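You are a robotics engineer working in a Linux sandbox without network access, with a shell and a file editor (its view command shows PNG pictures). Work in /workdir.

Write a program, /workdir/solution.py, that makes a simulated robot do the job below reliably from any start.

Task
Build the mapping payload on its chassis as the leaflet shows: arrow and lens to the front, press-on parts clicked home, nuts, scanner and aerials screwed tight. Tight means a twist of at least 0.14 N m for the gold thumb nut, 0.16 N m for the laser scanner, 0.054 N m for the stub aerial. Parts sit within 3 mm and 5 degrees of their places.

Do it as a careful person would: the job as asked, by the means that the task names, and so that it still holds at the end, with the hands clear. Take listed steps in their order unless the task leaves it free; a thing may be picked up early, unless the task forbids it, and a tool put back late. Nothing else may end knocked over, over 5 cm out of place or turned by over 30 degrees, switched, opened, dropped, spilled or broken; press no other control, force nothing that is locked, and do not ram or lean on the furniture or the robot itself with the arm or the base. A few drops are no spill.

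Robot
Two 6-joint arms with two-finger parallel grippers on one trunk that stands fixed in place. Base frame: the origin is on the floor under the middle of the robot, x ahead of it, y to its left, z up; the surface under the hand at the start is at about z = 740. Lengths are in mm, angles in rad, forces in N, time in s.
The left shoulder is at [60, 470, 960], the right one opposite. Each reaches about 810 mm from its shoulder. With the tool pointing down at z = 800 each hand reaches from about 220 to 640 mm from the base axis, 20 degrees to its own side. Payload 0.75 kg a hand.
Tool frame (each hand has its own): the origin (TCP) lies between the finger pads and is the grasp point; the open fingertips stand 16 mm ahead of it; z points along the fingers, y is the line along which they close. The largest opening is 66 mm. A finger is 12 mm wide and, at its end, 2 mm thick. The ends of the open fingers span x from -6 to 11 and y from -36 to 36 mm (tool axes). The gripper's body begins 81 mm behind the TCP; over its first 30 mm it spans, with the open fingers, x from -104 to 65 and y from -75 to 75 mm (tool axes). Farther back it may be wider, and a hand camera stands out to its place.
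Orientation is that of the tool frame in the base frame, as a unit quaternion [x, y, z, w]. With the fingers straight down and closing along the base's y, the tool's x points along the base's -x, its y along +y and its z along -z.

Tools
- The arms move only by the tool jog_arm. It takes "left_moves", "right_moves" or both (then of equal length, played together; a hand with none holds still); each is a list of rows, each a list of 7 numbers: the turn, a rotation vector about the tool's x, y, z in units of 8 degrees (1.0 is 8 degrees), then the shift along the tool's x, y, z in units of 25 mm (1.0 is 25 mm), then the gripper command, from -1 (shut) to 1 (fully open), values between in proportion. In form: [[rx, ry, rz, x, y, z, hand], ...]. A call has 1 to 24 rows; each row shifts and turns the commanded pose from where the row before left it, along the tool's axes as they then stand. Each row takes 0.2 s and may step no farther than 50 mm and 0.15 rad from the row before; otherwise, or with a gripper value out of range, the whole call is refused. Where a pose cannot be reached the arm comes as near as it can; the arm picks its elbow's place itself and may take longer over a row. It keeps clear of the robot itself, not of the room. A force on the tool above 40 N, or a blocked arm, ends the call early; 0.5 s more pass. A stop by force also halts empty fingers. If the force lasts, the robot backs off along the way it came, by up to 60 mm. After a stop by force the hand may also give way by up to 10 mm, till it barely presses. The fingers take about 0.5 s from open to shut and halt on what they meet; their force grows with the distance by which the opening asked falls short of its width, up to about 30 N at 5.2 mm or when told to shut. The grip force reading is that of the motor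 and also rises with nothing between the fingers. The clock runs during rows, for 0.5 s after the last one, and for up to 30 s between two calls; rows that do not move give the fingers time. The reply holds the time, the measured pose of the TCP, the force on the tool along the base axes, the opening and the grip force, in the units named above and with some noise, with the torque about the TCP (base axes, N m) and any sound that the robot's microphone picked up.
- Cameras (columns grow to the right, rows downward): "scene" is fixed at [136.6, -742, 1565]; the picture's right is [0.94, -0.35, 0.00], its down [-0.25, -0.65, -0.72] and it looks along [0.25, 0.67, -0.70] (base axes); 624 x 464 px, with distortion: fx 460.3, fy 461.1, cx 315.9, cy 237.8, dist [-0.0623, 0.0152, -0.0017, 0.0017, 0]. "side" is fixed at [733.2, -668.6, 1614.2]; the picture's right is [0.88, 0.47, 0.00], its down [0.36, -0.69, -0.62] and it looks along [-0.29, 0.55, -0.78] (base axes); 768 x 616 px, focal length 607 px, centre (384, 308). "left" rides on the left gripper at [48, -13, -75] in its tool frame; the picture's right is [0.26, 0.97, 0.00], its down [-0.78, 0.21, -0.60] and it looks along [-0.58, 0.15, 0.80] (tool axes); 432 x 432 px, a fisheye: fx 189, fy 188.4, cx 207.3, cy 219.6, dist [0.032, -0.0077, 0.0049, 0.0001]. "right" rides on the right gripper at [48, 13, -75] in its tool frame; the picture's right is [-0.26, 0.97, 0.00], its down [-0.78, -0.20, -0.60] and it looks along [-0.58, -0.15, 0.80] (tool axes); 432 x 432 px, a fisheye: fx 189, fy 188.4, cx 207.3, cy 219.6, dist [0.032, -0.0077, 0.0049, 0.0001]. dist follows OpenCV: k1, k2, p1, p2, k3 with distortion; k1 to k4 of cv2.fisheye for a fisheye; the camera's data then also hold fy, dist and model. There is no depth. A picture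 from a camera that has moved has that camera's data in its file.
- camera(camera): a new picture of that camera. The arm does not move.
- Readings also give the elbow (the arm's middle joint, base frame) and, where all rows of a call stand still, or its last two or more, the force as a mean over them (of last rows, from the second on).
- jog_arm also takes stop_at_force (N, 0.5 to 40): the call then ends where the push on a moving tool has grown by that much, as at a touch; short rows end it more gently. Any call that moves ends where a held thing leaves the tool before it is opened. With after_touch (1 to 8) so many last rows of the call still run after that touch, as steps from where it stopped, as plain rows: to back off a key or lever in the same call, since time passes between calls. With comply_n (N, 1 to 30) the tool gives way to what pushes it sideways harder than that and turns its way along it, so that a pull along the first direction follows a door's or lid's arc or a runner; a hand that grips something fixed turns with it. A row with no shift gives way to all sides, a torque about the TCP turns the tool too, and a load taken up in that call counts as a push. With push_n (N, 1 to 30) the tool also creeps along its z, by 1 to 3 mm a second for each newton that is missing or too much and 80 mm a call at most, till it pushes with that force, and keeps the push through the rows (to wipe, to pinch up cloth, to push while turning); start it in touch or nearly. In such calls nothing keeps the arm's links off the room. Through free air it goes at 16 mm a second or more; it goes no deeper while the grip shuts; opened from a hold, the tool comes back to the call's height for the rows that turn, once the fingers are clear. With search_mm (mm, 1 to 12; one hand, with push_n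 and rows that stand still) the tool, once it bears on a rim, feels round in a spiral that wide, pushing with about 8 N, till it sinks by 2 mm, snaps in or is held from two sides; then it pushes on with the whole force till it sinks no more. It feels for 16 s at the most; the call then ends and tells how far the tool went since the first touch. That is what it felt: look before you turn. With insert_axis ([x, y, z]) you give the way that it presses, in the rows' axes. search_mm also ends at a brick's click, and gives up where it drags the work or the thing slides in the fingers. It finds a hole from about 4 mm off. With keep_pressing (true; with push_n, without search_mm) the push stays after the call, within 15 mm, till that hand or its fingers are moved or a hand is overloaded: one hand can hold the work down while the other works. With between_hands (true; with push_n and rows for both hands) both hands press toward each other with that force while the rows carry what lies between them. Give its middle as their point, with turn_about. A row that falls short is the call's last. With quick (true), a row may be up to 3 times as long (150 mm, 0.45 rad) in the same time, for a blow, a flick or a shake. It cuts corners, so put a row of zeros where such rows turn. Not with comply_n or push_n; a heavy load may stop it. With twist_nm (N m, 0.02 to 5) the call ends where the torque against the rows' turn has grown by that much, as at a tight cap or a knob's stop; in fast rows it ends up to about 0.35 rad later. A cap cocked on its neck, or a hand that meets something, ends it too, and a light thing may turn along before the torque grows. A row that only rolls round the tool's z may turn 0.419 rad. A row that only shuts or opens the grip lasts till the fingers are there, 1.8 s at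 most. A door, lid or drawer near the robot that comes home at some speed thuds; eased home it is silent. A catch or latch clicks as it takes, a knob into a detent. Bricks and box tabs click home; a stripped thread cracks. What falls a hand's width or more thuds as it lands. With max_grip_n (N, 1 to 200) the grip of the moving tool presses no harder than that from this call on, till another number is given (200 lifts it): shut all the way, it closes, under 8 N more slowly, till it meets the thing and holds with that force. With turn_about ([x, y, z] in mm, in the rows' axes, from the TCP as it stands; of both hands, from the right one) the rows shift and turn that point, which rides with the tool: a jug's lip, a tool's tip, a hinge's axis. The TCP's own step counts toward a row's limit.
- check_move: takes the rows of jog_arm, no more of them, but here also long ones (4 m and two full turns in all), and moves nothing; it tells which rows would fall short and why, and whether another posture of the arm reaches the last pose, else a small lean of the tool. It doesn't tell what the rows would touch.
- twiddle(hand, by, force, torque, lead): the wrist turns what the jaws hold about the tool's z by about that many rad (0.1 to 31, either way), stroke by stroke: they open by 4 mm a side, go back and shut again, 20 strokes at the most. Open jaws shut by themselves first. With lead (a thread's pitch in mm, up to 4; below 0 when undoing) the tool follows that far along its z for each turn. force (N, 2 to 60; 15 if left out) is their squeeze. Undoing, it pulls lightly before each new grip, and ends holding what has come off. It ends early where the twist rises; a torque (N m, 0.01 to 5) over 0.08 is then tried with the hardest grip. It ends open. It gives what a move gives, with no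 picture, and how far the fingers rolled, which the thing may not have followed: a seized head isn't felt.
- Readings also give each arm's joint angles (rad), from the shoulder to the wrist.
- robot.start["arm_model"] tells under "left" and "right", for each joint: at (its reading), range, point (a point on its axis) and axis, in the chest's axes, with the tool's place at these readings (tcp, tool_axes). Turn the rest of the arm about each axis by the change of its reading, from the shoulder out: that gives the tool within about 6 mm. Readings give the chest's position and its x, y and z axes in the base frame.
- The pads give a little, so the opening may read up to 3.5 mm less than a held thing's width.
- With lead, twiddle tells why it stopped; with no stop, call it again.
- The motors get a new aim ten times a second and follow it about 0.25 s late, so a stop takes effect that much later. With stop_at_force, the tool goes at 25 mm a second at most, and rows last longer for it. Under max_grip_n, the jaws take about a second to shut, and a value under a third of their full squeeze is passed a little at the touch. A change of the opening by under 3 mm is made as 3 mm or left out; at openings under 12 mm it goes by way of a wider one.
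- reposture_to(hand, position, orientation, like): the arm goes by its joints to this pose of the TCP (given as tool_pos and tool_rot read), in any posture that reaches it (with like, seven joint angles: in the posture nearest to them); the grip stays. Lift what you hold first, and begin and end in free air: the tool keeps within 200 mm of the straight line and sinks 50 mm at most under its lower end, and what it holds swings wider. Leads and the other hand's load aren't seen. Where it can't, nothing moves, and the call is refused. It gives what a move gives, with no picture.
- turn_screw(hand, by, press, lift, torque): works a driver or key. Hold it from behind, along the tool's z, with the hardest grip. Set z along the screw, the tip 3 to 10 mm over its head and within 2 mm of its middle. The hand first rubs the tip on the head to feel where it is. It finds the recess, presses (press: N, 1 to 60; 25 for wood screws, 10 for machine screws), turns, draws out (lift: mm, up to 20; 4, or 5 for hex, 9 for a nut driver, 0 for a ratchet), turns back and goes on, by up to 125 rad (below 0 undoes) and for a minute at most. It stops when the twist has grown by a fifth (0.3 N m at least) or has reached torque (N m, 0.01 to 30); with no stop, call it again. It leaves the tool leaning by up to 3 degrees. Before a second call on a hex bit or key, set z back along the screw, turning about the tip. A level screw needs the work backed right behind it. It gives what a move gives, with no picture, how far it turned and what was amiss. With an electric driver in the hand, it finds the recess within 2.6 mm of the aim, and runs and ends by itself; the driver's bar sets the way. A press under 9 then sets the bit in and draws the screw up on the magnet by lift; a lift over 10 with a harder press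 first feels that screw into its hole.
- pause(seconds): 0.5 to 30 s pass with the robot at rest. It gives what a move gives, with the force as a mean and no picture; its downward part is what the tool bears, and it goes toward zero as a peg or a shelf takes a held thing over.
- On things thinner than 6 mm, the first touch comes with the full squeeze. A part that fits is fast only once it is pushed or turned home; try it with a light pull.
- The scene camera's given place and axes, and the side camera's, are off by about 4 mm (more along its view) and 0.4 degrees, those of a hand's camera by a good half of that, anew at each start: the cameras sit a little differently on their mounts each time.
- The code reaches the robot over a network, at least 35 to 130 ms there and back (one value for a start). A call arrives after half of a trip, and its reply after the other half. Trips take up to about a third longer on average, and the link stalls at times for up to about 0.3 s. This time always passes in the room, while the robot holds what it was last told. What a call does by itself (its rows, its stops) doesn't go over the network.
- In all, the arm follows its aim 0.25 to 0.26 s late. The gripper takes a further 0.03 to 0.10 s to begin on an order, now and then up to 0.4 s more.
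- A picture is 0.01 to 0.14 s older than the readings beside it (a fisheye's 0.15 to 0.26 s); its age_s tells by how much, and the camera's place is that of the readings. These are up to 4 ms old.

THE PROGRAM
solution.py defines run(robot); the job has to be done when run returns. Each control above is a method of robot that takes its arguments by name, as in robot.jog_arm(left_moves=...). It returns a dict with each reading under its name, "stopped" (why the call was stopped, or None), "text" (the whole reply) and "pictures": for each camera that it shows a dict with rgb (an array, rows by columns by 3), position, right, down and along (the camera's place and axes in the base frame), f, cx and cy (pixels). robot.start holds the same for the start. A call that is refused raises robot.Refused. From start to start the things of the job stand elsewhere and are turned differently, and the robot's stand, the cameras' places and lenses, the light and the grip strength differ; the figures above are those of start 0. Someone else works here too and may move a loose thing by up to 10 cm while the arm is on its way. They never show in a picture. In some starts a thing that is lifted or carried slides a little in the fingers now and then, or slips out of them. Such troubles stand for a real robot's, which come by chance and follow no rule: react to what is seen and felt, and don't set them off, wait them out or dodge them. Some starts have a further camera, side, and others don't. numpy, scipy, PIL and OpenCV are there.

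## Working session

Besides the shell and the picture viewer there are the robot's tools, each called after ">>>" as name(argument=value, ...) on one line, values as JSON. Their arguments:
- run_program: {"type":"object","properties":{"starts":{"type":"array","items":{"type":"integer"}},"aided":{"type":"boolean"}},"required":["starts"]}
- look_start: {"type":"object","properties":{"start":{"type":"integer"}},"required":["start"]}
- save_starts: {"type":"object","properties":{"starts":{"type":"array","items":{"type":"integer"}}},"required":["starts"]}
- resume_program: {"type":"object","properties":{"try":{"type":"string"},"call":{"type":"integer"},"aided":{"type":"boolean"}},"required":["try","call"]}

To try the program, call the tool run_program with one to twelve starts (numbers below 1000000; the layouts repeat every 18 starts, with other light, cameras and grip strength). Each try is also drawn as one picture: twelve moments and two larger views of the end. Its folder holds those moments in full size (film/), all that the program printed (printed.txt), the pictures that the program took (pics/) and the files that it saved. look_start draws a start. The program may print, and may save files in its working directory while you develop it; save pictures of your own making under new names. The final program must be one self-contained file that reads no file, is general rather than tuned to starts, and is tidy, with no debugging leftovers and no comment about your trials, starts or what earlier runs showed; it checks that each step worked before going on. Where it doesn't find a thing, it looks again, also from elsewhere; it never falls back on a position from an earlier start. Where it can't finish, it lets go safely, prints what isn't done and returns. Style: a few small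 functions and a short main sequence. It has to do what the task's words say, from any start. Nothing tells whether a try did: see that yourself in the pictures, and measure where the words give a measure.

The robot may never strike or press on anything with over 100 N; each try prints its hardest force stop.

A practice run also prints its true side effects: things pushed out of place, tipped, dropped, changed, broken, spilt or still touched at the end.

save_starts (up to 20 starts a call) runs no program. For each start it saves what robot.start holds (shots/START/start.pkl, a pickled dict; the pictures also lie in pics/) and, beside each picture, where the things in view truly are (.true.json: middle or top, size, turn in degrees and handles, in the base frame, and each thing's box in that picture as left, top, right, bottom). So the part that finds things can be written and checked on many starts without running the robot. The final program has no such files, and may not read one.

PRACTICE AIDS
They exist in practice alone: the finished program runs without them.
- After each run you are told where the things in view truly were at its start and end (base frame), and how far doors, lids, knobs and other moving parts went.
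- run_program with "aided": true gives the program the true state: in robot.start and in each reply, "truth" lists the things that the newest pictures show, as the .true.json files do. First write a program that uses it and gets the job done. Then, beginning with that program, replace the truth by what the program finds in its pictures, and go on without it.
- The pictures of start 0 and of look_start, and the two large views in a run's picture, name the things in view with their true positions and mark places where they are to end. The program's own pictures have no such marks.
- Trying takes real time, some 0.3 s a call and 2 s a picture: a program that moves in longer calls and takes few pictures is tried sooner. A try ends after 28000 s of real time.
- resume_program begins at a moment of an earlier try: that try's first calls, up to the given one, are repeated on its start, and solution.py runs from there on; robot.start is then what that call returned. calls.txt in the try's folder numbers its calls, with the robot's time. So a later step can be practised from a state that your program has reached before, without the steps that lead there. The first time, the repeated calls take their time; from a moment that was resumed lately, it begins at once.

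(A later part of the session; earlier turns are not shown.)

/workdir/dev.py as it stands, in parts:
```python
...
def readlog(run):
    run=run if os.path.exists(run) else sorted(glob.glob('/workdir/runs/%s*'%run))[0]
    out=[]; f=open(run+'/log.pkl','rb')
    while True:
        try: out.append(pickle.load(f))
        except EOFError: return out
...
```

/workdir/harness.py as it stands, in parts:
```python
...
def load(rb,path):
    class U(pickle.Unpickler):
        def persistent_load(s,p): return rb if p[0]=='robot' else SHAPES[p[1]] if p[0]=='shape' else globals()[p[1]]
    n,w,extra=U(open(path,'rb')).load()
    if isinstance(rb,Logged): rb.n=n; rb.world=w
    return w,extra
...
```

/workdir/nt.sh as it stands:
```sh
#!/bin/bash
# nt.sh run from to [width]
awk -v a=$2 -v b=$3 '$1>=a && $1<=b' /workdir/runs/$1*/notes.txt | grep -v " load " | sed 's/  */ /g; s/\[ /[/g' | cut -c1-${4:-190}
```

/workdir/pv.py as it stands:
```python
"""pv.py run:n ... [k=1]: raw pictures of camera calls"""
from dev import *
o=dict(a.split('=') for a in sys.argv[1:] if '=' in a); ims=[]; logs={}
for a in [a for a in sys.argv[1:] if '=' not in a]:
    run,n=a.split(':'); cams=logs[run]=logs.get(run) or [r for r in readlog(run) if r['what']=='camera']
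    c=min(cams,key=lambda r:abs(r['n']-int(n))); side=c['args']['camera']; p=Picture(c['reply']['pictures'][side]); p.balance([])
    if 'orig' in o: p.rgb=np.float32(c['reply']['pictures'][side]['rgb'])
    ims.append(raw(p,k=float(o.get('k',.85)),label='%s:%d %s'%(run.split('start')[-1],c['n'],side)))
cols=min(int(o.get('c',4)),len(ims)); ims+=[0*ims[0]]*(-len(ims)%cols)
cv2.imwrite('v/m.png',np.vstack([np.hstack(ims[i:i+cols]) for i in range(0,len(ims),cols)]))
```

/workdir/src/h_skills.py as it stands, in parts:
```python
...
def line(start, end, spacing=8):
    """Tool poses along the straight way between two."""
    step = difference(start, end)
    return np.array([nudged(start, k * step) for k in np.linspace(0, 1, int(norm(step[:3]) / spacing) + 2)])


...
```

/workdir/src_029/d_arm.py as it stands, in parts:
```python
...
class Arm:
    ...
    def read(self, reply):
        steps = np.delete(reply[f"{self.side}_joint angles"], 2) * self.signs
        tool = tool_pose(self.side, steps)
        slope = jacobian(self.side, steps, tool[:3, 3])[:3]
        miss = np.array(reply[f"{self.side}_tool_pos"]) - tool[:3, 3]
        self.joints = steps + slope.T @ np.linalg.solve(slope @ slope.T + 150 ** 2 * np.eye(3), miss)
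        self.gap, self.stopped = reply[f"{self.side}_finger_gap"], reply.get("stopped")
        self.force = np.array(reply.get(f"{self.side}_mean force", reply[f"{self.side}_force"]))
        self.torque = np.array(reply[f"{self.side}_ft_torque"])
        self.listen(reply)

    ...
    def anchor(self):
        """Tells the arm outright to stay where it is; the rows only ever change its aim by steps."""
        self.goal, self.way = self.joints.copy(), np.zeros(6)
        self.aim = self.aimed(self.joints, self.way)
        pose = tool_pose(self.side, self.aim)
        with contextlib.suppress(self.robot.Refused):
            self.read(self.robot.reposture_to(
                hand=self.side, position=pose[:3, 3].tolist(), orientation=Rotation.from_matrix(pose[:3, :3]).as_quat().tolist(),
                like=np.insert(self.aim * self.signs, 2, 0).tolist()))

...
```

```bash
cd /workdir && cat > lagplot.py <<'EOF'
from dev import *
import cv2
runs=sys.argv[1:]; W=1500; img=np.full((len(runs)*2*130,W,3),255,np.uint8)
for i,run in enumerate(runs):
    log=[r for r in readlog(run) if r['what'] in('jog_arm','reposture_to')]; N=max(r['n'] for r in log)
    for k,side in enumerate(('left','right')):
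        y0=(2*i+k)*130+85; cv2.line(img,(0,y0),(W,y0),(200,200,200)); cv2.line(img,(0,y0-60),(W,y0-60),(230,230,230)); cv2.putText(img,run+side,(0,y0-70),0,0.4,(0,0,0))
        sg=np.array([1]*6 if side=='right' else [-1,1,1,-1,1,-1])
        for r in log:
            if r['what']=='reposture_to' and r['args']['hand']==side: cv2.line(img,(int(r['n']*W/N),y0-60),(int(r['n']*W/N),y0+30),(0,200,200))
            if side+'_moves' in r['args'] and r['aims']:
                j=np.delete(r['reply'][side+'_joint angles'],2)*sg; d=(j-r['aims'][side])*1e3
                for q,c in((1,(0,0,255)),(2,(255,0,0)),(0,(0,160,0))): cv2.circle(img,(int(r['n']*W/N),int(y0-np.clip(d[q],-30,55)*1.5)),1,c,-1)
cv2.imwrite('v/m.png',img)
EOF
python3 lagplot.py 033_start7 033_start2 033_start10 033_start3
```

```text
(no output)
```

View /workdir/v/m.png

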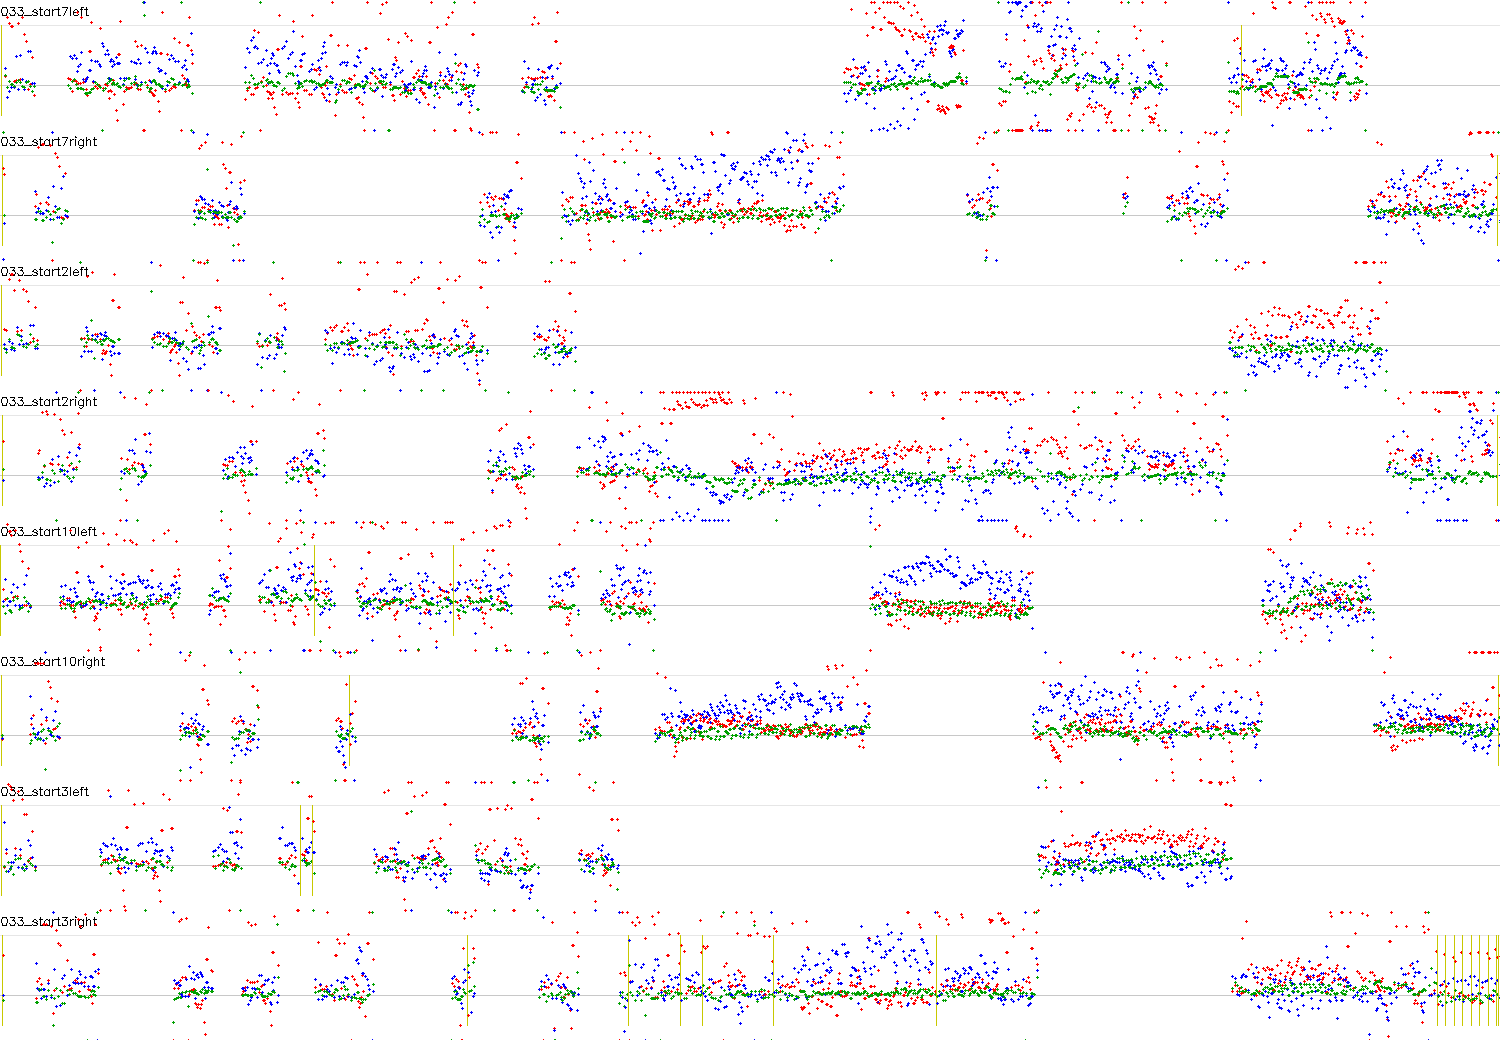

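```bash
cd /workdir && cat dev.py | head -40; cat > t13.py <<'EOF'
from dev import *
for run,steps in (('033_start7',(4,11,12,13,14,15)),('033_start2',(4,11,12,13,14)),('033_start10',(11,12,13,14))):
    for s in steps:
        w,ex=load(None,'runs/%s/ck_step%d.pkl'%(run,s))
        print(run,s,*[(h.side[0],np.int32(h.lag[:,0]*1e3),np.int32(h.lag[:,1]*1e3)) for h in w.hands])
log=readlog('033_start7')
for r in log:
    if r['what']=='reposture_to': print(r['n'],r['reply']['clock'],r['reply']['text'][:300])
r=[r for r in log if r['n']==1032 and r['what']=='jog_arm'][0]; print(r['args']); print(r['reply']['text'])
EOF
python3 t13.py | sed 's/array//g; s/dtype=int32//g' | cut -c1-700; grep -n "^103[12] " runs/033_start7/calls.txt | cut -c1-500
```

```text
"""Loads the source parts into one namespace for offline work."""
import os,glob,pickle,json,sys,time
os.environ['OMP_NUM_THREADS']=os.environ['OPENBLAS_NUM_THREADS']='1'
for _f in sorted(glob.glob('/workdir/src/[a-y]_*.py')): exec(compile(open(_f).read(),_f,'exec'))
np.set_printoptions(precision=2,suppress=True,linewidth=200)
from plot import grid,panel
def overlay(pic,items,T,half,n=400,raw=False,label=''):
    """items: list of (points in base, colour)"""
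    eye=pic.pose[:3,3]; z=np.array(T,float)-eye; d=norm(z); z/=d; x=np.cross(z,UP)
    if norm(x)<.2: x=-pic.pose[:3,0]-z*(z@-pic.pose[:3,0])
    x=unit(x); y=np.cross(z,x); f=n/2/half*d
    g=(np.stack(np.meshgrid(np.arange(n),np.arange(n)),-1)-n/2+.5)/f
    uv=pic.project(eye+100*(z+g[...,:1]*x+g[...,1:]*y)).astype(np.float32)
    im=cv2.remap(pic.rgb,uv,None,cv2.INTER_CUBIC); im=(255*np.clip(im/255,0,1)**.75).astype(np.uint8)[...,::-1].copy()
    for P,col in items:
        if not len(P): continue
        q=(np.asarray(P)-eye)@np.c_[x,y,z]; q=q[q[:,2]>1]; u=q[:,:2]/q[:,2:]*f+n/2-.5
        for a in u[np.abs(u).max(1)<5000]: cv2.circle(im,(int(round(a[0]*16)),int(round(a[1]*16))),12,col,-1,cv2.LINE_AA,4)
    cv2.putText(im,str(label),(3,14),0,.45,(0,255,255)); return im
def raw(pic,items=(),k=2,label=''):
    im=cv2.resize((255*np.clip(pic.rgb/255,0,1)**.75).astype(np.uint8)[...,::-1].copy(),None,fx=k,fy=k,interpolation=cv2.INTER_CUBIC)
    for P,col in items:
        if len(P):
            for a in (pic.project(np.asarray(P))+.5)*k-.5: cv2.circle(im,(int(round(a[0]*16)),int(round(a[1]*16))),12,col,-1,cv2.LINE_AA,4)
    cv2.putText(im,str(label),(3,14),0,.45,(0,255,255)); return im
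exec(compile(open('/workdir/harness.py').read(),'harness.py','exec'))
def readlog(run):
    run=run if os.path.exists(run) else sorted(glob.glob('/workdir/runs/%s*'%run))[0]
    out=[]; f=open(run+'/log.pkl','rb')
    while True:
        try: out.append(pickle.load(f))
        except EOFError: return out
def shapeof(k): return SHAPES.get(k)
def fitview(log,i,half=None,n=330,bare=False):
    """overlay of fit record i: red = before, green = after"""
    r=log[i]; c=[x for x in log[:i] if x['what']=='camera'][-1]; pic=Picture(c['reply']['pictures'][r['side']]); pic.balance([(shapeof(k),p) for k,p in r['things']])
    items=[]
    for col,cam,T in (((0,0,255),r['cam0'],r['before']),((0,255,0),r['cam'],r['after'])):
        sc=[(shapeof(k),p) for k,p in r['things'] if shapeof(k)]+[(fingers_shape(round(r['gap']*2)/2),r['tool'])]
        ix=r['index'] if r['index']>=0 else len(sc)-1
033_start7 4 ('l', ([ 1, -3, 12, -6, -7,  6], ), ([ 1, 10,  3, -2,  2, -2], )) ('r', ([ 0,  0,  0, -1, -6, -2], ), ([ 2, 11,  5,  2,  1,  4], ))
033_start7 11 ('l', ([ -8,  -3,   1,   7,   3, -15], ), ([3, 8, 6, 1, 6, 0], )) ('r', ([ -1,   1,  10,   2,  -2, -10], ), ([ 1, 13,  2,  3,  2,  0], ))
033_start7 12 ('l', ([ -8,  -3,   1,   7,   3, -15], ), ([3, 8, 6, 1, 6, 0], )) ('r', ([  1,  -9,  19,  -3, -10,  -5], ), ([ 2, 15, 15,  0,  8,  4], ))
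033_start7 13 ('l', ([  0, -23,  30,   2,  -3,  -1], ), ([1, 8, 5, 0, 1, 0], )) ('r', ([ 3,  6,  9, -3, -6, -5], ), ([2, 8, 4, 3, 7, 4], ))
033_start7 14 ('l', ([  3, -27,  20,   0,  -1,   2], ), ([ 1, 10,  7,  6,  7,  5], )) ('r', ([  3,   5,   9,  -3, -11,   0], ), ([ 1, 13,  2,  1,  1,  1], ))
033_start7 15 ('l', ([  3, -20,   5,  17,  -5,  -3], ), ([ 0,  8,  6,  0,  3, -1], )) ('r', ([  3,   5,   9,  -3, -11,   0], ), ([ 1, 13,  2,  1,  1,  1], ))
033_start2 4 ('l', ([-2,  1, -2,  1,  0, -1], ), ([ 2, 10,  7,  0,  5,  1], )) ('r', ([ 1,  0,  3,  4, -1,  0], ), ([ 1, 11,  5,  2,  4,  3], ))
033_start2 11 ('l', ([-6,  1, -2,  0,  0, -4], ), ([3, 9, 5, 2, 2, 3], )) ('r', ([ 2, -3, 11,  1, -8,  1], ), ([1, 8, 7, 1, 1, 2], ))
033_start2 12 ('l', ([-6,  1, -2,  0,  0, -4], ), ([3, 9, 5, 2, 2, 3], )) ('r', ([ -6,   1, -10,   3,  14,  -3], ), ([ 2, 11,  7,  0,  3,  2], ))
033_start2 13 ('l', ([-6,  1, -2,  0,  0, -4], ), ([3, 9, 5, 2, 2, 3], )) ('r', ([  0,   9, -16,   2,   8,   3], ), ([2, 9, 8, 1, 2, 0], ))
033_start2 14 ('l', ([-6,  1, -2,  0,  0, -4], ), ([3, 9, 5, 2, 2, 3], )) ('r', ([  0,  -5,  24,   3, -28,   7], ), ([ 1, 13, 11,  0,  4,  2], ))
033_start10 11 ('l', ([-3,  5,  4,  3,  2, -2], ), ([ 1, 14,  9,  4,  6,  6], )) ('r', ([ 0, -3,  5,  0, -2, -4], ), ([ 1, 10,  3,  5,  0,  5], ))
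033_start10 12 ('l', ([-6, -5,  4,  5,  7, -7], ), ([ 2, 12,  9,  4,  5,  5], )) ('r', ([ 3, -4, 10,  2, -3, -3], ), ([ 2, 11,  9,  4,  8,  5], ))
033_start10 13 ('l', ([-1, -7,  5, -3,  2,  2], ), ([ 2, 13,  5,  1,  2,  2], )) ('r', ([ 4, -4,  5,  1,  0,  3], ), ([ 1,  9,  6,  1,  3, -1], ))
033_start10 14 ('l', ([ 0, -5, -3, -1, 13,  4], ), ([ 1, 13, 11,  1,  0,  0], )) ('r', ([ 0,  0, 15, -4, -9,  2], ), ([ 1, 11,  4,  0,  2,  0], ))
1 0.8 clock: 0.8
left_tool_pos: [451.6, 380.7, 1015.1]
left_tool_rot: [0.001, 1.0, 0.002, -0.006]
left_force: [1.7, 0.4, -0.4]
left_ft_torque: [-0.06, 0.13, 0.02]
left_finger_gap: 65.9
left_finger_force: 0.1
left_joint angles: [0.225, 0.157, 0.0, 1.52, -0.002, 1.477, 0.222]
left_elbow: [163.1, 446.1, 1247
2 1.6 clock: 1.6
left_tool_pos: [451.6, 380.7, 1015.1]
left_tool_rot: [0.002, 1.0, 0.003, -0.005]
left_force: [0.4, 0.3, 0.7]
left_ft_torque: [-0.01, 0.13, 0.01]
left_finger_gap: 65.9
left_finger_force: 0.1
left_joint angles: [0.225, 0.157, 0.0, 1.52, -0.002, 1.477, 0.222]
left_elbow: [163.1, 446.1, 1247.
1213 2046.5 clock: 2046.5
left_tool_pos: [251.0, -2.6, 868.9]
left_tool_rot: [-0.363, 0.932, -0.007, -0.01]
left_force: [-3.3, 5.2, 0.2]
left_ft_torque: [-0.2, -0.15, 0.01]
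left_finger_gap: 24.3
left_finger_force: 0.1
left_joint angles: [1.18, 0.627, 0.0, 1.283, 0.021, 1.218, 1.916]
left_elbow: [145.0, 263.1, 1
1464 2466.0 clock: 2466.0
left_tool_pos: [306.5, 446.9, 966.8]
left_tool_rot: [0.025, 1.0, -0.002, 0.012]
left_force: [0.6, -0.6, -0.7]
left_ft_torque: [-0.01, -0.01, 0.04]
left_finger_gap: 21.3
left_finger_force: 0.0
left_joint angles: [0.091, -0.332, 0.0, 2.231, 0.003, 1.218, 0.037]
left_elbow: [18.9, 474.1, 
{'left_moves': [[-0.01625812910452566, -0.06264136302838687, 0.4083898251108196, -0.07366368325485836, 0.0016441915717587108, -0.2991077931720747, -1.0], [0.013315078656526093, 0.06262418739827676, 0.8103926374478138, 0.0769603213208552, -0.03133681735655045, 0.29910228814041145, -1.0], [-0.0027609822638362883, 0.0004262282302059575, 0.4062286680626831, 0.00019207569130912815, -0.0081839318943571, 0.00026855538135805545, -1.0]]}
clock: 1768.0
left_tool_pos: [456.0, 42.2, 895.8]
left_tool_rot: [0.569, 0.822, -0.005, 0.016]
left_force: [8.1, -7.8, -0.2]
left_ft_torque: [-0.18, 0.15, 0.23]
left_finger_gap: 55.1
left_finger_force: 12.1
left_joint angles: [0.824, 0.932, 0.0, 0.623, 0.003, 1.553, -0.389]
left_elbow: [248.1, 267.3, 1091.1]
right_tool_pos: [299.6, -460.4, 966.2]
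right_tool_rot: [-0.057, 0.998, -0.034, 0.004]
right_force: [-0.1, -0.3, -0.2]
right_ft_torque: [-0.02, -0.03, 0.0]
right_finger_gap: 65.9
right_finger_force: 0.0
right_joint angles: [0.098, -0.344, 0.0, 2.244, -0.072, 1.237, 0.003]
right_elbow: [15.0, -474.0, 1262.0]
left joints allow a turn about the tool's z of: [2.618, -3.316]
chest position: [0.0, 0.1, 960.1]
chest axes: [[1.0, 0.0, 0.0], [0.0, 1.0, 0.0], [0.0, 0.0, 1.0]]
1031:1031 1766.8 s jog_arm
1032:1032 1768.0 s jog_arm
```

```bash
cd /workdir && cat > t13.py <<'EOF'
from dev import *
np.set_printoptions(precision=1)
for run in ('033_start7','033_start3','033_start10','033_start17','033_start0'):
    log=[r for r in readlog(run) if 'reply' in r]; k=0
    for i,r in enumerate(log):
        if r['what']=='reposture_to' and i>3 and k<5:
            k+=1; side=r['args']['hand']; p=log[i-1]; sg=np.array([1]*6 if side=='right' else [-1,1,1,-1,1,-1])
            j=lambda r:np.delete(r['reply'][side+'_joint angles'],2)*sg
            print(run,r['n'],'dt %.1f'%(r['reply']['clock']-p['reply']['clock']),'dpos',np.array(r['reply'][side+'_tool_pos'])-p['reply'][side+'_tool_pos'],'daim',(r['aims'][side]-p['aims'][side])*1e3,'dj',(j(r)-j(p))*1e3,'j-aim',(j(r)-r['aims'][side])*1e3)
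EOF
python3 t13.py
```

```text
033_start7 1213 dt 0.8 dpos [-1.1  0.6  0.1] daim [ 3.9 16.1 15.9 -3.  -7.7  4.1] dj [  2.   0.  -2. -11.   3.   0.] j-aim [-4.2  8.1  3.4  3.8 -2.6 -1.2]
033_start7 1464 dt 0.8 dpos [ 0.3 -0.3 -0.1] daim [ -0.5 -27.6  26.1   1.3 -16.2  -3.9] dj [-2. -1.  0.  5.  0. -2.] j-aim [ 2.1 38.2 -1.4  2.6  9.  -1.4]
033_start3 282 dt 0.8 dpos [0.2 0.1 0.5] daim [ 164.7  -95.   -23.2 -325.9 -188.9  305.1] dj [ 0.  0.  0.  1.  2. -2.] j-aim [-0.2 27.9 10.8 -5.2  0.2 -1.3]
033_start3 294 dt 0.8 dpos [0.2 0.1 1.3] daim [ 1.9 20.6  6.1  2.1 -5.4 -4.2] dj [ 0.  0. -2.  2.  4. -7.] j-aim [ 0.5 25.3  6.7 -6.3  1.6 -2.8]
033_start3 439 dt 0.9 dpos [ 0.4 -0.3  0.5] daim [ 0.1 27.1 -1.3  2.7 -1.  -0.8] dj [ 0.  0.  0. -3.  0.  2.] j-aim [ 1.  30.2 10.9 -4.9  1.3  4. ]
033_start3 591 dt 0.8 dpos [-0.8 -1.4 -4.1] daim [-0.6 29.5  0.6 -2.  -1.8 -1.9] dj [ 0.  0. 14. -6. -9.  0.] j-aim [ 1.1 33.5  9.6 -3.7 -4.   3.7]
033_start3 640 dt 0.9 dpos [ 0.5 -0.3  0.3] daim [ 1.7 -1.4  4.5 -0.6 -8.3 -0. ] dj [ 0.  0.  0. -2.  2.  0.] j-aim [-1.  22.6  9.1  2.8 -0.8  1.2]
033_start10 346 dt 0.9 dpos [-0.8 -1.6  2.2] daim [-0.2 26.2  1.3  3.4  4.1 -7.9] dj [-3.  0. -5.  7.  4. -7.] j-aim [ 2.9 20.5 14.1 -2.  -0.1  3.1]
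033_start10 384 dt 0.8 dpos [0.6 0.  1.8] daim [ 0.2 27.7  2.1 -4.8 -6.6 -0.6] dj [ 0. -2.  0. -4. -2.  5.] j-aim [-0.2 29.8 -1.9  3.9  7.8 -1.2]
033_start10 499 dt 0.9 dpos [-0.1 -0.1 -0.4] daim [ 1.1 27.3  9.1 -4.3 -8.8  4.6] dj [ 0.  0.  4. -2. -2.  0.] j-aim [ 0.4 33.6  5.1  4.5  5.9 -3.2]
033_start10 1648 dt 0.8 dpos [ 0.7 -2.1  0.1] daim [-1.2 24.1 -3.8 -2.1  3.1  0.3] dj [-1.  0.  0.  0.  3. -4.] j-aim [ 3.6 32.8 12.9 -0.1 -2.6  2. ]
033_start17 331 dt 0.8 dpos [ 0.2 -0.1  0.4] daim [ 0.2 16.4  7.  -1.  -0.8 -1.4] dj [0. 0. 0. 0. 0. 0.] j-aim [-3.7 28.2  8.3  3.9 -0.1  2.6]
033_start17 1064 dt 0.8 dpos [ 2.6 -3.2 11.1] daim [ -1.1 -55.9 170.3 -21.8 -64.7  70. ] dj [ -5.  -2. -32.   0.  19.  -2.] j-aim [ 1.1 12.3  8.8  6.2 -1.9 -3.5]
033_start17 1268 dt 0.8 dpos [ 0.1 -0.1  0.4] daim [-0.6 28.  -4.6 -3.7  5.5  4.6] dj [ 0. -2.  0. -2.  2.  0.] j-aim [-2.6 26.9 11.6 -0.4 -3.1 -2. ]
033_start17 1280 dt 0.8 dpos [-0.1  0.5  0.3] daim [-0.3 20.7 -2.1 -1.4  4.9  0.9] dj [ 1.  0.  0. -1.  0.  3.] j-aim [-0.8 15.6 11.8 -0.8 -6.   4. ]
033_start17 1743 dt 0.8 dpos [ 0.4 -0.3  0.5] daim [-0.1 28.6 -2.8 -4.9  0.2  8. ] dj [ 0. -2.  0. -2. -2.  0.] j-aim [-1.7 33.8  2.2  0.7  3.  -2.8]
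033_start0 396 dt 0.7 dpos [-0.1 -0.1  1.1] daim [ 0.1 20.5  8.9  3.6 -5.8 -2.8] dj [ 0. -2. -4. -4.  4.  3.] j-aim [-2.  24.  17.  -4.8 -4.7 -0.9]
033_start0 431 dt 0.8 dpos [-0.6 -0.4 -1.5] daim [  0.2  18.6  17.8   4.5 -12.7  -5.1] dj [ 0.  0.  7. -2. -9.  5.] j-aim [-0.4 28.3 14.3  0.7 -7.   0.1]
033_start0 780 dt 0.8 dpos [ 0.3 -0.6  7.2] daim [  0.4 -23.1 106.2  -1.3 -46.5 -11.7] dj [ -2. -20.  14.  -2.  -5.  -9.] j-aim [ 2.1  2.1 21.5 -4.5 -7.7  0.7]
033_start0 1367 dt 0.8 dpos [ -1.    1.8 -10.7] daim [  0.1 -24.3  89.7   3.  -43.2 -10.6] dj [  0. -15.  64.   3. -31.  -5.] j-aim [ 0.2 54.6 -1.5 -3.   5.2  1. ]
033_start0 1604 dt 0.8 dpos [-0.3 -0.7 -1. ] daim [ -0.3 -29.4  18.8   1.5  -8.    2.1] dj [ 0.  3. -6.  0.  7. -2.] j-aim [ 2.1 42.2 -7.3  3.3 10.8 -0.2]
```

```bash
cd /workdir && ./nt.sh 033_start15 1085 1200 250 | grep -v " load " | head -60
```

```text
1090 1826s sweep 0.14 (-5.9 -0.3 5.7) (-5.9 -0.5 5.8) (-3.9 -1.6 6.0) (-2.3 -2.2 6.1) (-2.0 -2.4 6.1) (-1.0 -2.6 5.9) (0.4 -3.3 5.7) (1.5 -3.7 5.6) (2.4 -4.1 5.3) (5.6 -3.0 4.3) False False
1093 1829s look 0.62 0.60 [-3.21 2.53 21.5 ] 
1096 1833s sweep 1.30 (-2.4 1.5 2.6) False False
1098 1835s sink [-0.13 1.81 2.03] [-3.56 -6.86 5.76]
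1099 1835s look 0.58 0.62 [-0.68 1.53 2.8 ] 
1100 1837s push 6 [-0.06 0.72 -0.14] [-7.01 -12.33 11.9 ] 0 
1101 1838s push 9 [-0.04 0.88 -0.23] [-8.19 -15.09 16.37] 0 
1102 1840s push 12 [-0.07 1.04 -0.18] [-7.6 -13.09 19.81] 0 
1103 1841s push 15 [-0.06 1.15 -0.34] [-5.19 -10.23 24.38] 0 
1106 1844s ** thud 
1107 1844s look 0.58 0.26 [0.25 2.53 2.83] 
1107 1844s misfit 2.54 2.83 
1116 1866s push 6 [-2.54 3.22 -13.68] [0.14 0.4 2.28] 0 
1117 1868s push 9 [-3.46 4.34 -18.37] [1.1 -0.65 2.15] 0 
1118 1869s push 12 [-5.03 6.05 -22.52] [1.78 -0.78 4.72] 0 
1119 1871s push 15 [-4.96 6.64 -22.94] [-3.35 6.1 7.66] 0 
1120 1872s push 18 [-4.9 8.68 -28.31] [-0.17 2. 9.18] 0 
1121 1873s push 21 [-4.8 8.67 -28.47] [-1.75 4.74 13.56] 0 
1122 1875s push 24 [-4.8 8.67 -28.47] [0.66 1.84 18.77] 0 
1123 1876s push 27 [-4.72 8.68 -28.55] [1.84 0.04 24.47] 0 
1124 1878s push 30 [-4.8 8.67 -28.56] [-0.65 2.94 24.22] 0 
1125 1879s push 33 [-4.72 8.69 -28.64] [0.76 0.76 30.25] 0 
1127 1881s SETBACK the marker is not yet home
1133 1890s inspect marker 0.33 
1139 1898s search marker 160 0.47 [376.61 82.12 740. ]
1143 1907s inspect marker 0.41 
1143 1907s PLAN marker 0.66 left True [0.1 -0.14 -0.99] [0.17 -0.04 -0.98] [395.97 62.76 801.85]
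1153 1920s at marker left miss [1.43 1.07 -0.13] q 0.31
1154 1921s SETBACK the fingers missed the marker
1160 1930s inspect marker 0.39 
1160 1930s PLAN marker 2.90 left True [0.26 -0.04 -0.96] [0.18 0.18 -0.97] [395.96 62.77 801.85]
1163 1941s SETBACK the marker is not where it was
1170 1957s inspect marker 0.38 
1176 1964s search marker 160 0.49 [369.63 78.19 747.81]
1180 1973s inspect marker 0.46 
1180 1973s PLAN marker 3.58 left True [0.13 -0.22 -0.97] [0.23 -0.13 -0.97] [395.95 62.77 801.85]
1185 1980s ** None stopped in row 5 (left hand): the force on the tool passed its limit at 41 N (the readings are from after the stop); the commanded pose is now the mea
1185 1980s SETBACK the left arm was held up
1191 1989s inspect marker 0.38 
1191 1989s PLAN marker 6.83 left False [0.42 -0.07 -0.91] [0.29 0.31 -0.91] [500. 440. 740.]
1194 2001s SETBACK the marker is not where it was
```

```bash
cd /workdir && awk '/CHECKPOINT step16 /,0' runs/033_start3/notes.txt | grep -v " load " | cut -c1-200 | head -24
```

```text
1342 2374s CHECKPOINT step16 call 1342
1347 2384s inspect marker 0.53 
1347 2384s PLAN marker 6.84 right False [-0.57  0.   -0.82] [-0.57  0.   -0.82] [ 360. -180.  740.]
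1349 2389s SETBACK the marker is not where it was
1355 2399s inspect marker 0.53 
1355 2399s PLAN marker 7.51 right False [-0.57  0.   -0.82] [-0.57  0.   -0.82] [ 360. -180.  740.]
1357 2404s SETBACK the marker is not where it was
1363 2414s inspect marker 0.47 
1363 2414s PLAN marker 7.50 right False [-0.57  0.   -0.82] [-0.57  0.   -0.82] [260. -60. 740.]
1365 2419s SETBACK the marker is not where it was
1371 2428s inspect marker 0.51 
1371 2428s PLAN marker 7.45 right False [-0.57  0.   -0.82] [-0.57  0.   -0.82] [ 360. -180.  740.]
1373 2433s SETBACK the marker is not where it was
1379 2443s inspect marker 0.50 
1379 2443s PLAN marker 8.98 right False [-0.64  0.   -0.77] [-0.64  0.   -0.77] [260. -60. 740.]
1381 2448s SETBACK the marker is not where it was
1387 2458s inspect marker 0.48 
1387 2458s PLAN marker 7.94 right False [-0.64  0.   -0.77] [-0.64  0.   -0.77] [260. -60. 740.]
1389 2463s SETBACK the marker is not where it was
1395 2474s inspect marker 0.47 
1395 2474s PLAN marker 8.70 right False [-0.71  0.   -0.71] [-0.71  0.   -0.71] [ 360. -180.  740.]
1397 2479s SETBACK the marker is not where it was
1403 2488s inspect marker 0.48 
1403 2488s PLAN marker 8.39 right False [-0.57  0.   -0.82] [-0.57  0.   -0.82] [260. -60. 740.]
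```

```bash
cd /workdir && cat fv.py; python3 fv.py 033_start3:1346:marker 033_start3:1347:marker 033_start3:1349:marker 033_start3:1357:marker 033_start15:1099:marker 033_start15:1107:marker 033_start15:1153:marker 033_start15:1163:marker
```

```text
"""fv.py run:n[:kind] ...: overlays of fits (red before, green after)"""
from dev import *
import dev
ims=[]; logs={}; o=dict(a.split('=') for a in sys.argv[1:] if '=' in a)
for a in [a for a in sys.argv[1:] if '=' not in a]:
    run,n,*kind=a.split(':'); log=logs[run]=logs.get(run) or readlog(run)
    ix=[i for i,r in enumerate(log) if r['what']=='fit' and (not kind or r['kind'].startswith(kind[0]))]
    i=min(ix[::-1],key=lambda i:abs((log[i]['shot'] or log[i]['n'])-int(n))); r=log[i]
    c=[x for x in log[:i] if x['what']=='camera' and x['n']==r['shot']][-1]; pic=Picture(c['reply']['pictures'][r['side']]); pic.balance([(shapeof(k),p) for k,p in r['things']]); items=[]
    for col,cam,T in (((0,0,255),r['cam0'],r['before']),((0,255,0),r['cam'],r['after']))[int(o.get('after',0)):]:
        sc=[(SHAPES[k],p) for k,p in r['things']]+[(fingers_shape(round(r['gap']*2)/2),r['tool'])]; j=r['index'] if r['index']>=0 else len(sc)-1
        sc[j]=(squashed_damper(max(round(r['gap']),9)) if r['kind']=='damper' and r['gap']<16 else sc[j][0],T); pic.pose=cam; e=Edges(pic,sc,j,150)
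        items.append((carry(r['cam']@inverse(cam)@T,e.points),col))
    sh=sc[j][0]
    ims.append(overlay(pic,[] if 'bare' in o else items,carry(r['after'],sh.centre),float(o.get('half',0)) or sh.radius*1.5+8,int(o.get('n',300)),label='%s:%d %s q%.2f s%.0f'%(run.split('start')[-1],r['shot'],r['kind'],r['q'] or 0,r['surprise'])))
cols=min(int(o.get('c',4)),len(ims)); ims+=[0*ims[0]]*(-len(ims)%cols)
cv2.imwrite('v/m.png',np.vstack([np.hstack(ims[i:i+cols]) for i in range(0,len(ims),cols)]))
```

View /workdir/v/m.png

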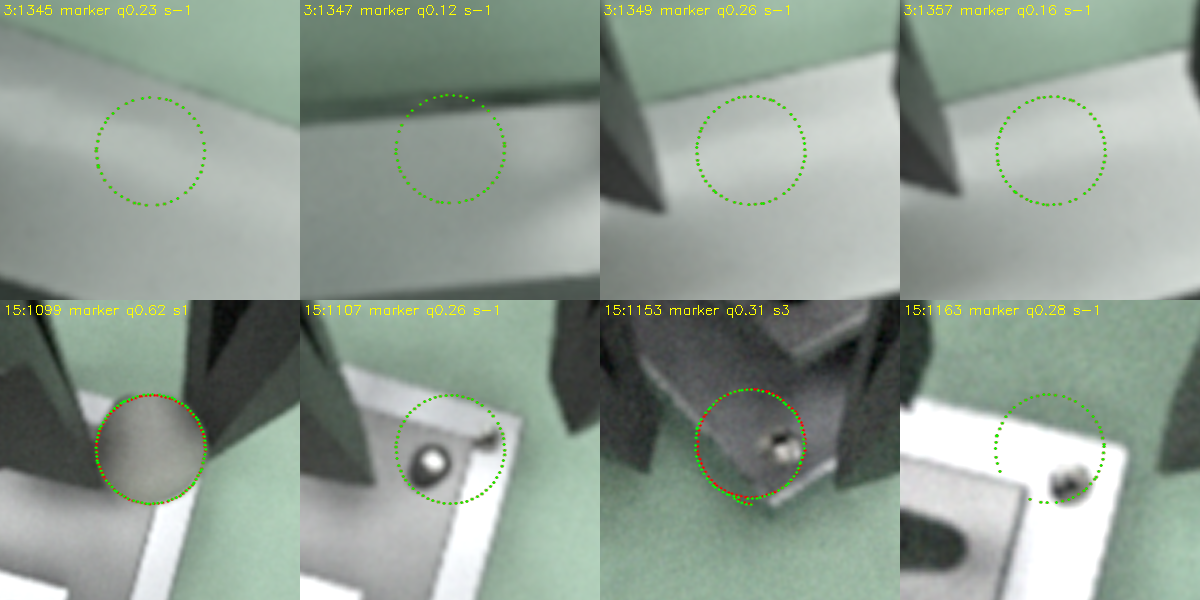

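```bash
cd /workdir && cat src/f_find.py
```

```text
# ----------------------------------------------------------------------------
# Finding things: a shape is drawn in many poses and compared with the picture
# ----------------------------------------------------------------------------

Find = collections.namedtuple("Find", "score pose")
SURE = 0.38
FIXTURES = {"rack": shift(17.3, -274.6), "cradle": shift(97.8, 284.3)}
STOCK = [["leaflet", "bridge", "deck", "scanner"],
         ["board", "heat sink", "fan", "drive", "motion sensor", "camera"] + ["aerial"] * 2 + ["damper"] * 4 + ["nut"] * 2 + ["marker"] * 2]


def density(colours, paints, shade):
    """The odds of colours (points by anything by 3) for lit paints as against any colour, allowing for shade and gleam."""
    tone = paints[:, :3]
    scatter = (shade ** 2 * tone[:, :, None] * tone[:, None] + (70 * paints[:, 3, None, None]) ** 2
               + (3.5 + 0.025 * norm(tone))[:, None, None] ** 2 * np.eye(3))
    root = np.linalg.cholesky(np.linalg.inv(scatter))
    misses = (colours - tone[:, None]).astype(np.float32) @ root.astype(np.float32)
    gleam = (150 * paints[:, 3:, None] * root.sum(1, keepdims=True)).astype(np.float32)
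    plain, gleaming = ((1 + (each ** 2).sum(-1) / 6) ** -4.5 for each in (misses, misses - gleam))
    return np.linalg.det(root)[:, None].astype(np.float32) * (2.4e5 * plain + 0.6e5 * gleaming)


def evidence(own, explained):
    """What a colour tells for a new thing, from its odds for that thing and for what is known."""
    return np.log((0.75 * own + 0.25 + 0.01 * explained) / (1 + 0.1 * explained))


class Sight:
    """A picture, with the odds for each pixel that it shows what is known to be there."""

    def __init__(self, picture, scene):
        self.picture = picture
        self.pixels, self.rays = picture.grid(3)
        _, thing, _, _, paint = cast(scene[-2:], picture.pose[:3, 3], self.rays)
        hidden = (thing >= 0) | (paint[:, 3] >= 1) | ~picture.shows(self.pixels, 6).ravel()
        table = density(picture.even.reshape(1, -1, 3), np.array([[*(0.95 * np.array(TABLE[:3])), 0.08]]), 0.2)
        self.layers = np.dstack([table.reshape(picture.rgb.shape[:2]), ~self.enlarged(hidden)]).astype(np.float32)
        self.explain(scene[:-2])

    def enlarged(self, mask):
        mask = mask.reshape(self.pixels.shape[:2]).astype(np.uint8)
        return cv2.dilate(cv2.resize(mask, self.picture.rgb.shape[1::-1], interpolation=cv2.INTER_NEAREST), np.ones((5, 5))) > 0

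    def explain(self, scene, hiding=False):
        """Allows for the colours of further things, and for what they may be hiding."""
        _, thing, _, _, paint = cast(scene, self.picture.pose[:3, 3], self.rays)
        for each in np.unique(paint[thing >= 0], axis=0):
            mask = self.enlarged((thing >= 0) & (paint == each).all(1))
            odds = density(self.picture.even[mask][None], each[None] * [0.9, 0.9, 0.9, 1], 0.3)[0]
            self.layers[mask, 0] = np.maximum(self.layers[mask, 0], 6 * odds + (3000 if tuple(each) == PRINT else 10))
        if hiding:
            self.layers[self.enlarged(thing >= 0), 1] = 0

    def read(self, points):
        """At each point: the colour, the odds that it is explained, and whether it is open to view."""
        pixels = self.picture.project(points)
        explained, open_to_view = np.moveaxis(self.picture.colours(pixels, self.layers), -1, 0)
        return self.picture.colours(pixels, self.picture.even), explained, open_to_view

    def worth(self, points):
        """How well points can be seen: the more the nearer and the steeper."""
        sight = self.picture.pose[:3, 3] - points
        return self.read(points)[2] * (300 * sight[..., 2] / (sight ** 2).sum(-1)) ** 2

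    def match(self, shape, pose, offsets, cells=22):
        """The best of some shifts of a pose; the score is the evidence for the thing, summed over its face in mm2."""
        eye = self.picture.pose[:3, 3]
        ahead = unit(carry(pose, shape.centre) - eye)
        across = unit(np.cross(ahead, pose[:3, np.argmax(shape.high - shape.low)] + 0.01))
        axes = np.array([across, np.cross(ahead, across)])
        corners = carry(pose, shape.points) - eye
        seen = corners @ axes.T / (corners @ ahead)[:, None]
        step = np.sqrt(np.ptp(seen, axis=0).prod()) / cells
        grid = np.stack(np.meshgrid(*(np.arange(a - 2 * step, b + 2.5 * step, step) for a, b in zip(seen.min(0), seen.max(0)))), -1)
        rays = unit(ahead + grid.reshape(-1, 2) @ axes)
        depth, thing, _, normal, paint = cast([(shape, pose)], eye, rays)
        hit = thing == 0
        if not hit.any():
            return Find(-np.inf, pose)
        rim = ~hit & (cv2.dilate(hit.reshape(grid.shape[:2]).astype(np.uint8), np.ones((5, 5))).ravel() > 0)
        points = eye + np.vstack([rays[hit] * depth[hit, None], rays[rim] * depth[hit].mean()])
        colours, explained, open_to_view = self.read(points[:, None] + offsets)
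        count = hit.sum()
        own = density(colours[:count], np.c_[lit(paint, normal), paint[:, 3]][hit], 0.27)
        votes = np.vstack([evidence(own, explained[:count]), np.log((1 + explained[count:]) / (6 + explained[count:]))])
        scores = (votes * open_to_view).sum(0) * (step * depth[hit].mean()) ** 2
        return Find(scores.max(), shift(*offsets[scores.argmax()]) @ pose)


def lattice(reach, count):
    """Level shifts on a square grid."""
    ticks = np.linspace(-reach, reach, count)
    return np.array(list(itertools.product(ticks, ticks, [0])))


@functools.lru_cache(None)
def attitudes(kind):
    """The ways in which a kind can rest on a level spot, the usual one first."""
    shape = SHAPES[kind]
    hull = ConvexHull(shape.points)
    middle = np.average(shape.centres, 0, [ConvexHull(solid.points).volume for solid in shape.solids])
    heights = -(hull.equations[:, :3] @ middle + hull.equations[:, 3])
    found = [LYING.get(kind, np.eye(4))]
    for down in [-UP, *np.eye(3), *-np.eye(3)]:
        near = hull.equations[:, :3] @ down > 0.85
        normal = hull.equations[near, :3][np.argmin(heights[near] - 0.3 * hull.equations[near, :3] @ down)] if near.any() else -found[0][2, :3]
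        period = SYMMETRY.get(kind, 360)
        if all(abs(normal[2] + other[2, 2]) > 0.3 or (period and abs(normal[2]) < 0.95 and abs(wrapped(heading(normal) - heading(-other[2]), period)) > 20)
               for other in found):
            pose = np.eye(4)
            pose[:3, :3] = Rotation.align_vectors([-UP], [normal])[0].as_matrix()
            found.append(shift(z=-carry(pose, shape.points)[:, 2].min()) @ pose)
    return [shift(*-carry(pose, shape.centre)[:2]) @ pose for pose in found]


def from_above(scene, spots):
    """The top of a scene over some spots: its height and its paint."""
    eye = np.array([400, 0, 1e5])
    depth, thing, _, _, paint = cast(scene, eye, unit(np.c_[spots[:, :2], np.full(len(spots), TABLE_Z)] - eye))
    return np.where(thing >= 0, eye[2] - np.sqrt(np.where(thing >= 0, depth, 1e5) ** 2 - norm(spots[:, :2] - eye[:2]) ** 2), TABLE_Z), paint


def suspects(sights, ground, kind, attitude, count):
    """The spots of the ground, a grid of points, where the pictures show most of a kind's colours."""
    shape = SHAPES[kind]
    step = shape.radius / 12
    tops, paints = from_above([(shape, shift(400, 0, TABLE_Z) @ attitude)], lattice(shape.radius, 25) + [400, 0, 0])
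    own = tops > TABLE_Z
    paints, shares = np.unique(paints[own], axis=0, return_counts=True)
    points = ground + (np.median(tops[own]) - TABLE_Z) * UP
    total, weight = np.full(ground.shape[:2], -0.1), np.full(ground.shape[:2], 0.1)
    for sight in sights:
        colours, explained, _ = sight.read(points)
        odd, worth = explained < 300, sight.worth(points)
        odds = np.zeros(odd.shape)
        odds[odd] = shares @ density(np.tile(colours[odd], (len(paints), 1, 1)), paints, 0.27) / shares.sum()
        total += worth * evidence(odds + 0.7, explained).clip(-1)
        weight += worth
    size = np.sqrt(own.sum()) * step / 4
    scores = cv2.GaussianBlur(total / weight, (0, 0), 0.3 * size)
    peaks = (scores == cv2.dilate(scores, np.ones((int(size) + 3,) * 2))) & (scores > -0.5)
    return ground[peaks][np.argsort(-scores[peaks])[:count]]


def best_sights(sights, point, radius):
    around = (point + lattice(0.6 * radius, 3))[None]
    return sorted(sights, key=lambda sight: -sight.worth(around).mean() ** 0.5 * sight.read(around)[2].mean() ** 3)[:3]


def posed(sights, kind, spot, way):
    """The few poses near a spot of the ground that suit the colours of the pictures best, for one way to rest."""
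    shape = SHAPES[kind]
    sights = best_sights(sights, spot + 10 * UP, shape.radius)
    reach, finds = 5 + 0.3 * shape.radius, []
    period = (SYMMETRY.get(kind, 360) or 1) if abs(way[2, 2]) > 0.95 else 360
    yaws = range(-20, 21, 5) if kind == "leaflet" else range(0, period, 15)
    for find in best([sights[0].match(shape, shift(*spot) @ turn("z", yaw) @ way, lattice(reach, 7), 11) for yaw in yaws], 4):
        score, pose = sights[0].match(shape, find.pose, lattice(reach / 4, 5))
        finds.append(Find(np.mean([score] + [sight.match(shape, pose, lattice(3, 3)).score for sight in sights[1:]]), pose))
    return best(finds, 4)


def best(finds, count=1):
    return sorted(finds, key=lambda find: -find.score)[:count]


def fitted(world, sights, thing, pose, learn=True):
    """Fits a thing that was found at a pose to the edges in the best pictures of it; tells how well it fits."""
    propped = thing.kind == "deck" or carry(pose, thing.shape.points)[:, 2].min() > TABLE_Z + 1
    world.reset(thing, pose, spread(5, 4, 5, 7) if propped else spread(4, 0.5, 0.7, 8))
    qualities = []
    for sight in best_sights(sights, thing.centre, thing.shape.radius):
        with world.recalled(sight.picture):
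            qualities.append(world.fit(sight.picture, thing, learn=learn))
    thing.lost = not learn
    return (max(qualities) + np.mean(qualities)) / 2


def judged(world, sights, thing, spot, ways):
    """How a thing lies at a spot, if it is there at all; the score is by its edges and its colours.

    The first way to rest and the usual one are likelier than the others."""
    area, finds = thing.shape.radius ** 2, []
    for way in ways:
        rare = max(way[2, :3] @ likely[2, :3] for likely in (ways[0], attitudes(thing.kind)[0])) < 0.8
        finds += [Find(0.1 * score / area - 0.08 * rare, pose) for score, pose in posed(sights, thing.kind, spot, way)[:2 if len(ways) > 1 else 3]]
    return best([Find(max(score, -0.15) + fitted(world, sights, thing, pose, False), pose) for score, pose in best(finds, 3 + len(ways))])[0]


def candidates(world, sights, ground, thing, ways, count):
    """The likeliest poses of a thing anywhere on the ground, no two of them in one place."""
    shape, chosen = thing.shape, []
    rough = [posed(sights, thing.kind, spot, ways[0])[0] for spot in suspects(sights, ground, thing.kind, ways[0], count + 8)]
    spots = [under(ground, carry(find.pose, shape.centre)) for find in best(rough, count + 3)]
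    for find in best([judged(world, sights, thing, spot, ways) for spot in spots], len(spots)):
        if find.score > SURE and all(norm(carry(find.pose, shape.centre) - carry(other.pose, shape.centre)) > 14 for other in chosen):
            chosen.append(find)
    return chosen


def grid_of(low, high):
    return np.stack(np.meshgrid(*(np.arange(a, b, 4.0) for a, b in zip(low, high)), [TABLE_Z], indexing="ij"), -1)[:, :, 0]


def table_edges(sights):
    """The corners of the green table top, as far as it is within reach."""
    spots = grid_of((170, -760), (860, 760))
    green, seen = np.zeros(spots.shape[:2]), np.zeros(spots.shape[:2])
    for sight in sights:
        worth = sight.worth(spots)
        green += worth * sight.picture.colours(sight.picture.project(spots), sight.picture.table)
        seen += worth
    xs, ys = spots[green.sum(1) > 0.3 * seen.sum(1), 0, 0], spots[0, green.sum(0) > 0.45 * seen.sum(0), 1]
    return (xs.min() + 4, ys.min() + 28), (xs.max(), ys.max() - 28)


def ground_of(world, near=(0, 0), reach=np.inf):
    """A grid over the table and over what stands on it."""
    spots = grid_of(*np.clip([np.subtract(near[:2], reach), np.add(near[:2], reach)], *world.table))
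    tops, _ = from_above([(thing.shape, thing.pose) for thing in world.known if not thing.holder], spots.reshape(-1, 3))
    spots[..., 2] = cv2.medianBlur(tops.reshape(spots.shape[:2]).astype(np.float32), 3)
    return spots


def under(ground, point):
    """The spot of the ground under a point."""
    spots = ground.reshape(-1, 3)
    return np.r_[point[:2], spots[norm(spots[:, :2] - point[:2]).argmin(), 2]]


def sights_of(world, pictures):
    sights = []
    for picture in pictures:
        with world.recalled(picture):
            sights.append(Sight(picture, world.scene(picture.hand)))
    return sights


def usual_ways(kind):
    """How a kind rests at the start; the long deck may lie propped on something."""
    props = [shift(z=6), shift(z=12), shift(z=10) @ turn("y", 19), shift(z=10) @ turn("y", -19)] * (kind == "deck")
    return attitudes(kind)[:1] + props


def take_stock(world, pictures):
    """Finds all the things in pictures of the whole table, the plainest first, and each on what was found before."""
    for kind, place in FIXTURES.items():
        world.attach(world.add(kind), world.chassis, place, spread(1, 0.2, 0.1, 0.3))
    sights = sights_of(world, pictures)
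    world.table = table_edges(sights)
    for kinds in STOCK:
        ground = ground_of(world)
        for kind, count in collections.Counter(kinds).items():
            things = [world.add(kind) for _ in range(count)]
            for thing, find in zip(things, candidates(world, sights, ground, things[0], usual_ways(kind), count)):
                note(world, "found", kind, find.score, find.pose[:3, 3])
                fitted(world, sights, thing, find.pose)
                for sight in sights:
                    sight.explain([(thing.shape, thing.pose)], hiding=kind == "deck")
```

```bash
cd /workdir && grep "stock marker" runs/033_start3/notes.txt; grep -E "inspect marker|search marker" runs/033_start*/notes.txt | awk '{print $1,$3,$5,$6}' | sed 's/runs.033_start//; s/.notes.txt//' | tr '\n' ';' ; python3 pv.py 033_start3:1345 033_start3:1347 033_start15:1107 033_start15:1135 033_start15:1137 033_start15:1139
```

```text
64 120s stock marker  [ 461.71 -184.06  750.36] 
64 120s stock marker  [ 200.99 -372.2   750.46] 
0:1183 inspect 0.96 ;0:1220 inspect 0.97 ;10:1300 inspect 0.91 ;10:1332 inspect 0.99 ;15:1058 inspect 0.97 ;15:1133 inspect 0.33 ;15:1139 search 160 0.47;15:1143 inspect 0.41 ;15:1160 inspect 0.39 ;15:1170 inspect 0.38 ;15:1176 search 160 0.49;15:1180 inspect 0.46 ;15:1191 inspect 0.38 ;15:1201 inspect 0.40 ;15:1210 inspect 0.36 ;15:1216 search 160 0.45;15:1220 inspect 0.42 ;15:1236 search 160 0.46;15:1240 inspect 0.41 ;17:1322 inspect 0.95 ;17:1361 inspect 0.94 ;2:952 inspect 0.82 ;2:989 inspect 0.93 ;3:1314 inspect 0.89 ;3:1347 inspect 0.53 ;3:1355 inspect 0.53 ;3:1363 inspect 0.47 ;3:1371 inspect 0.51 ;3:1379 inspect 0.50 ;3:1387 inspect 0.48 ;3:1395 inspect 0.47 ;3:1403 inspect 0.48 ;6:1032 inspect 1.04 ;6:1072 inspect 0.86 ;7:1101 inspect 0.89 ;7:1144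 inspect 0.91 ;9:1145 inspect 0.80 ;9:1156 inspect -0.08 ;9:1162 search 160 0.98;9:1166 inspect 0.92 ;9:1230 inspect 0.84 ;
```

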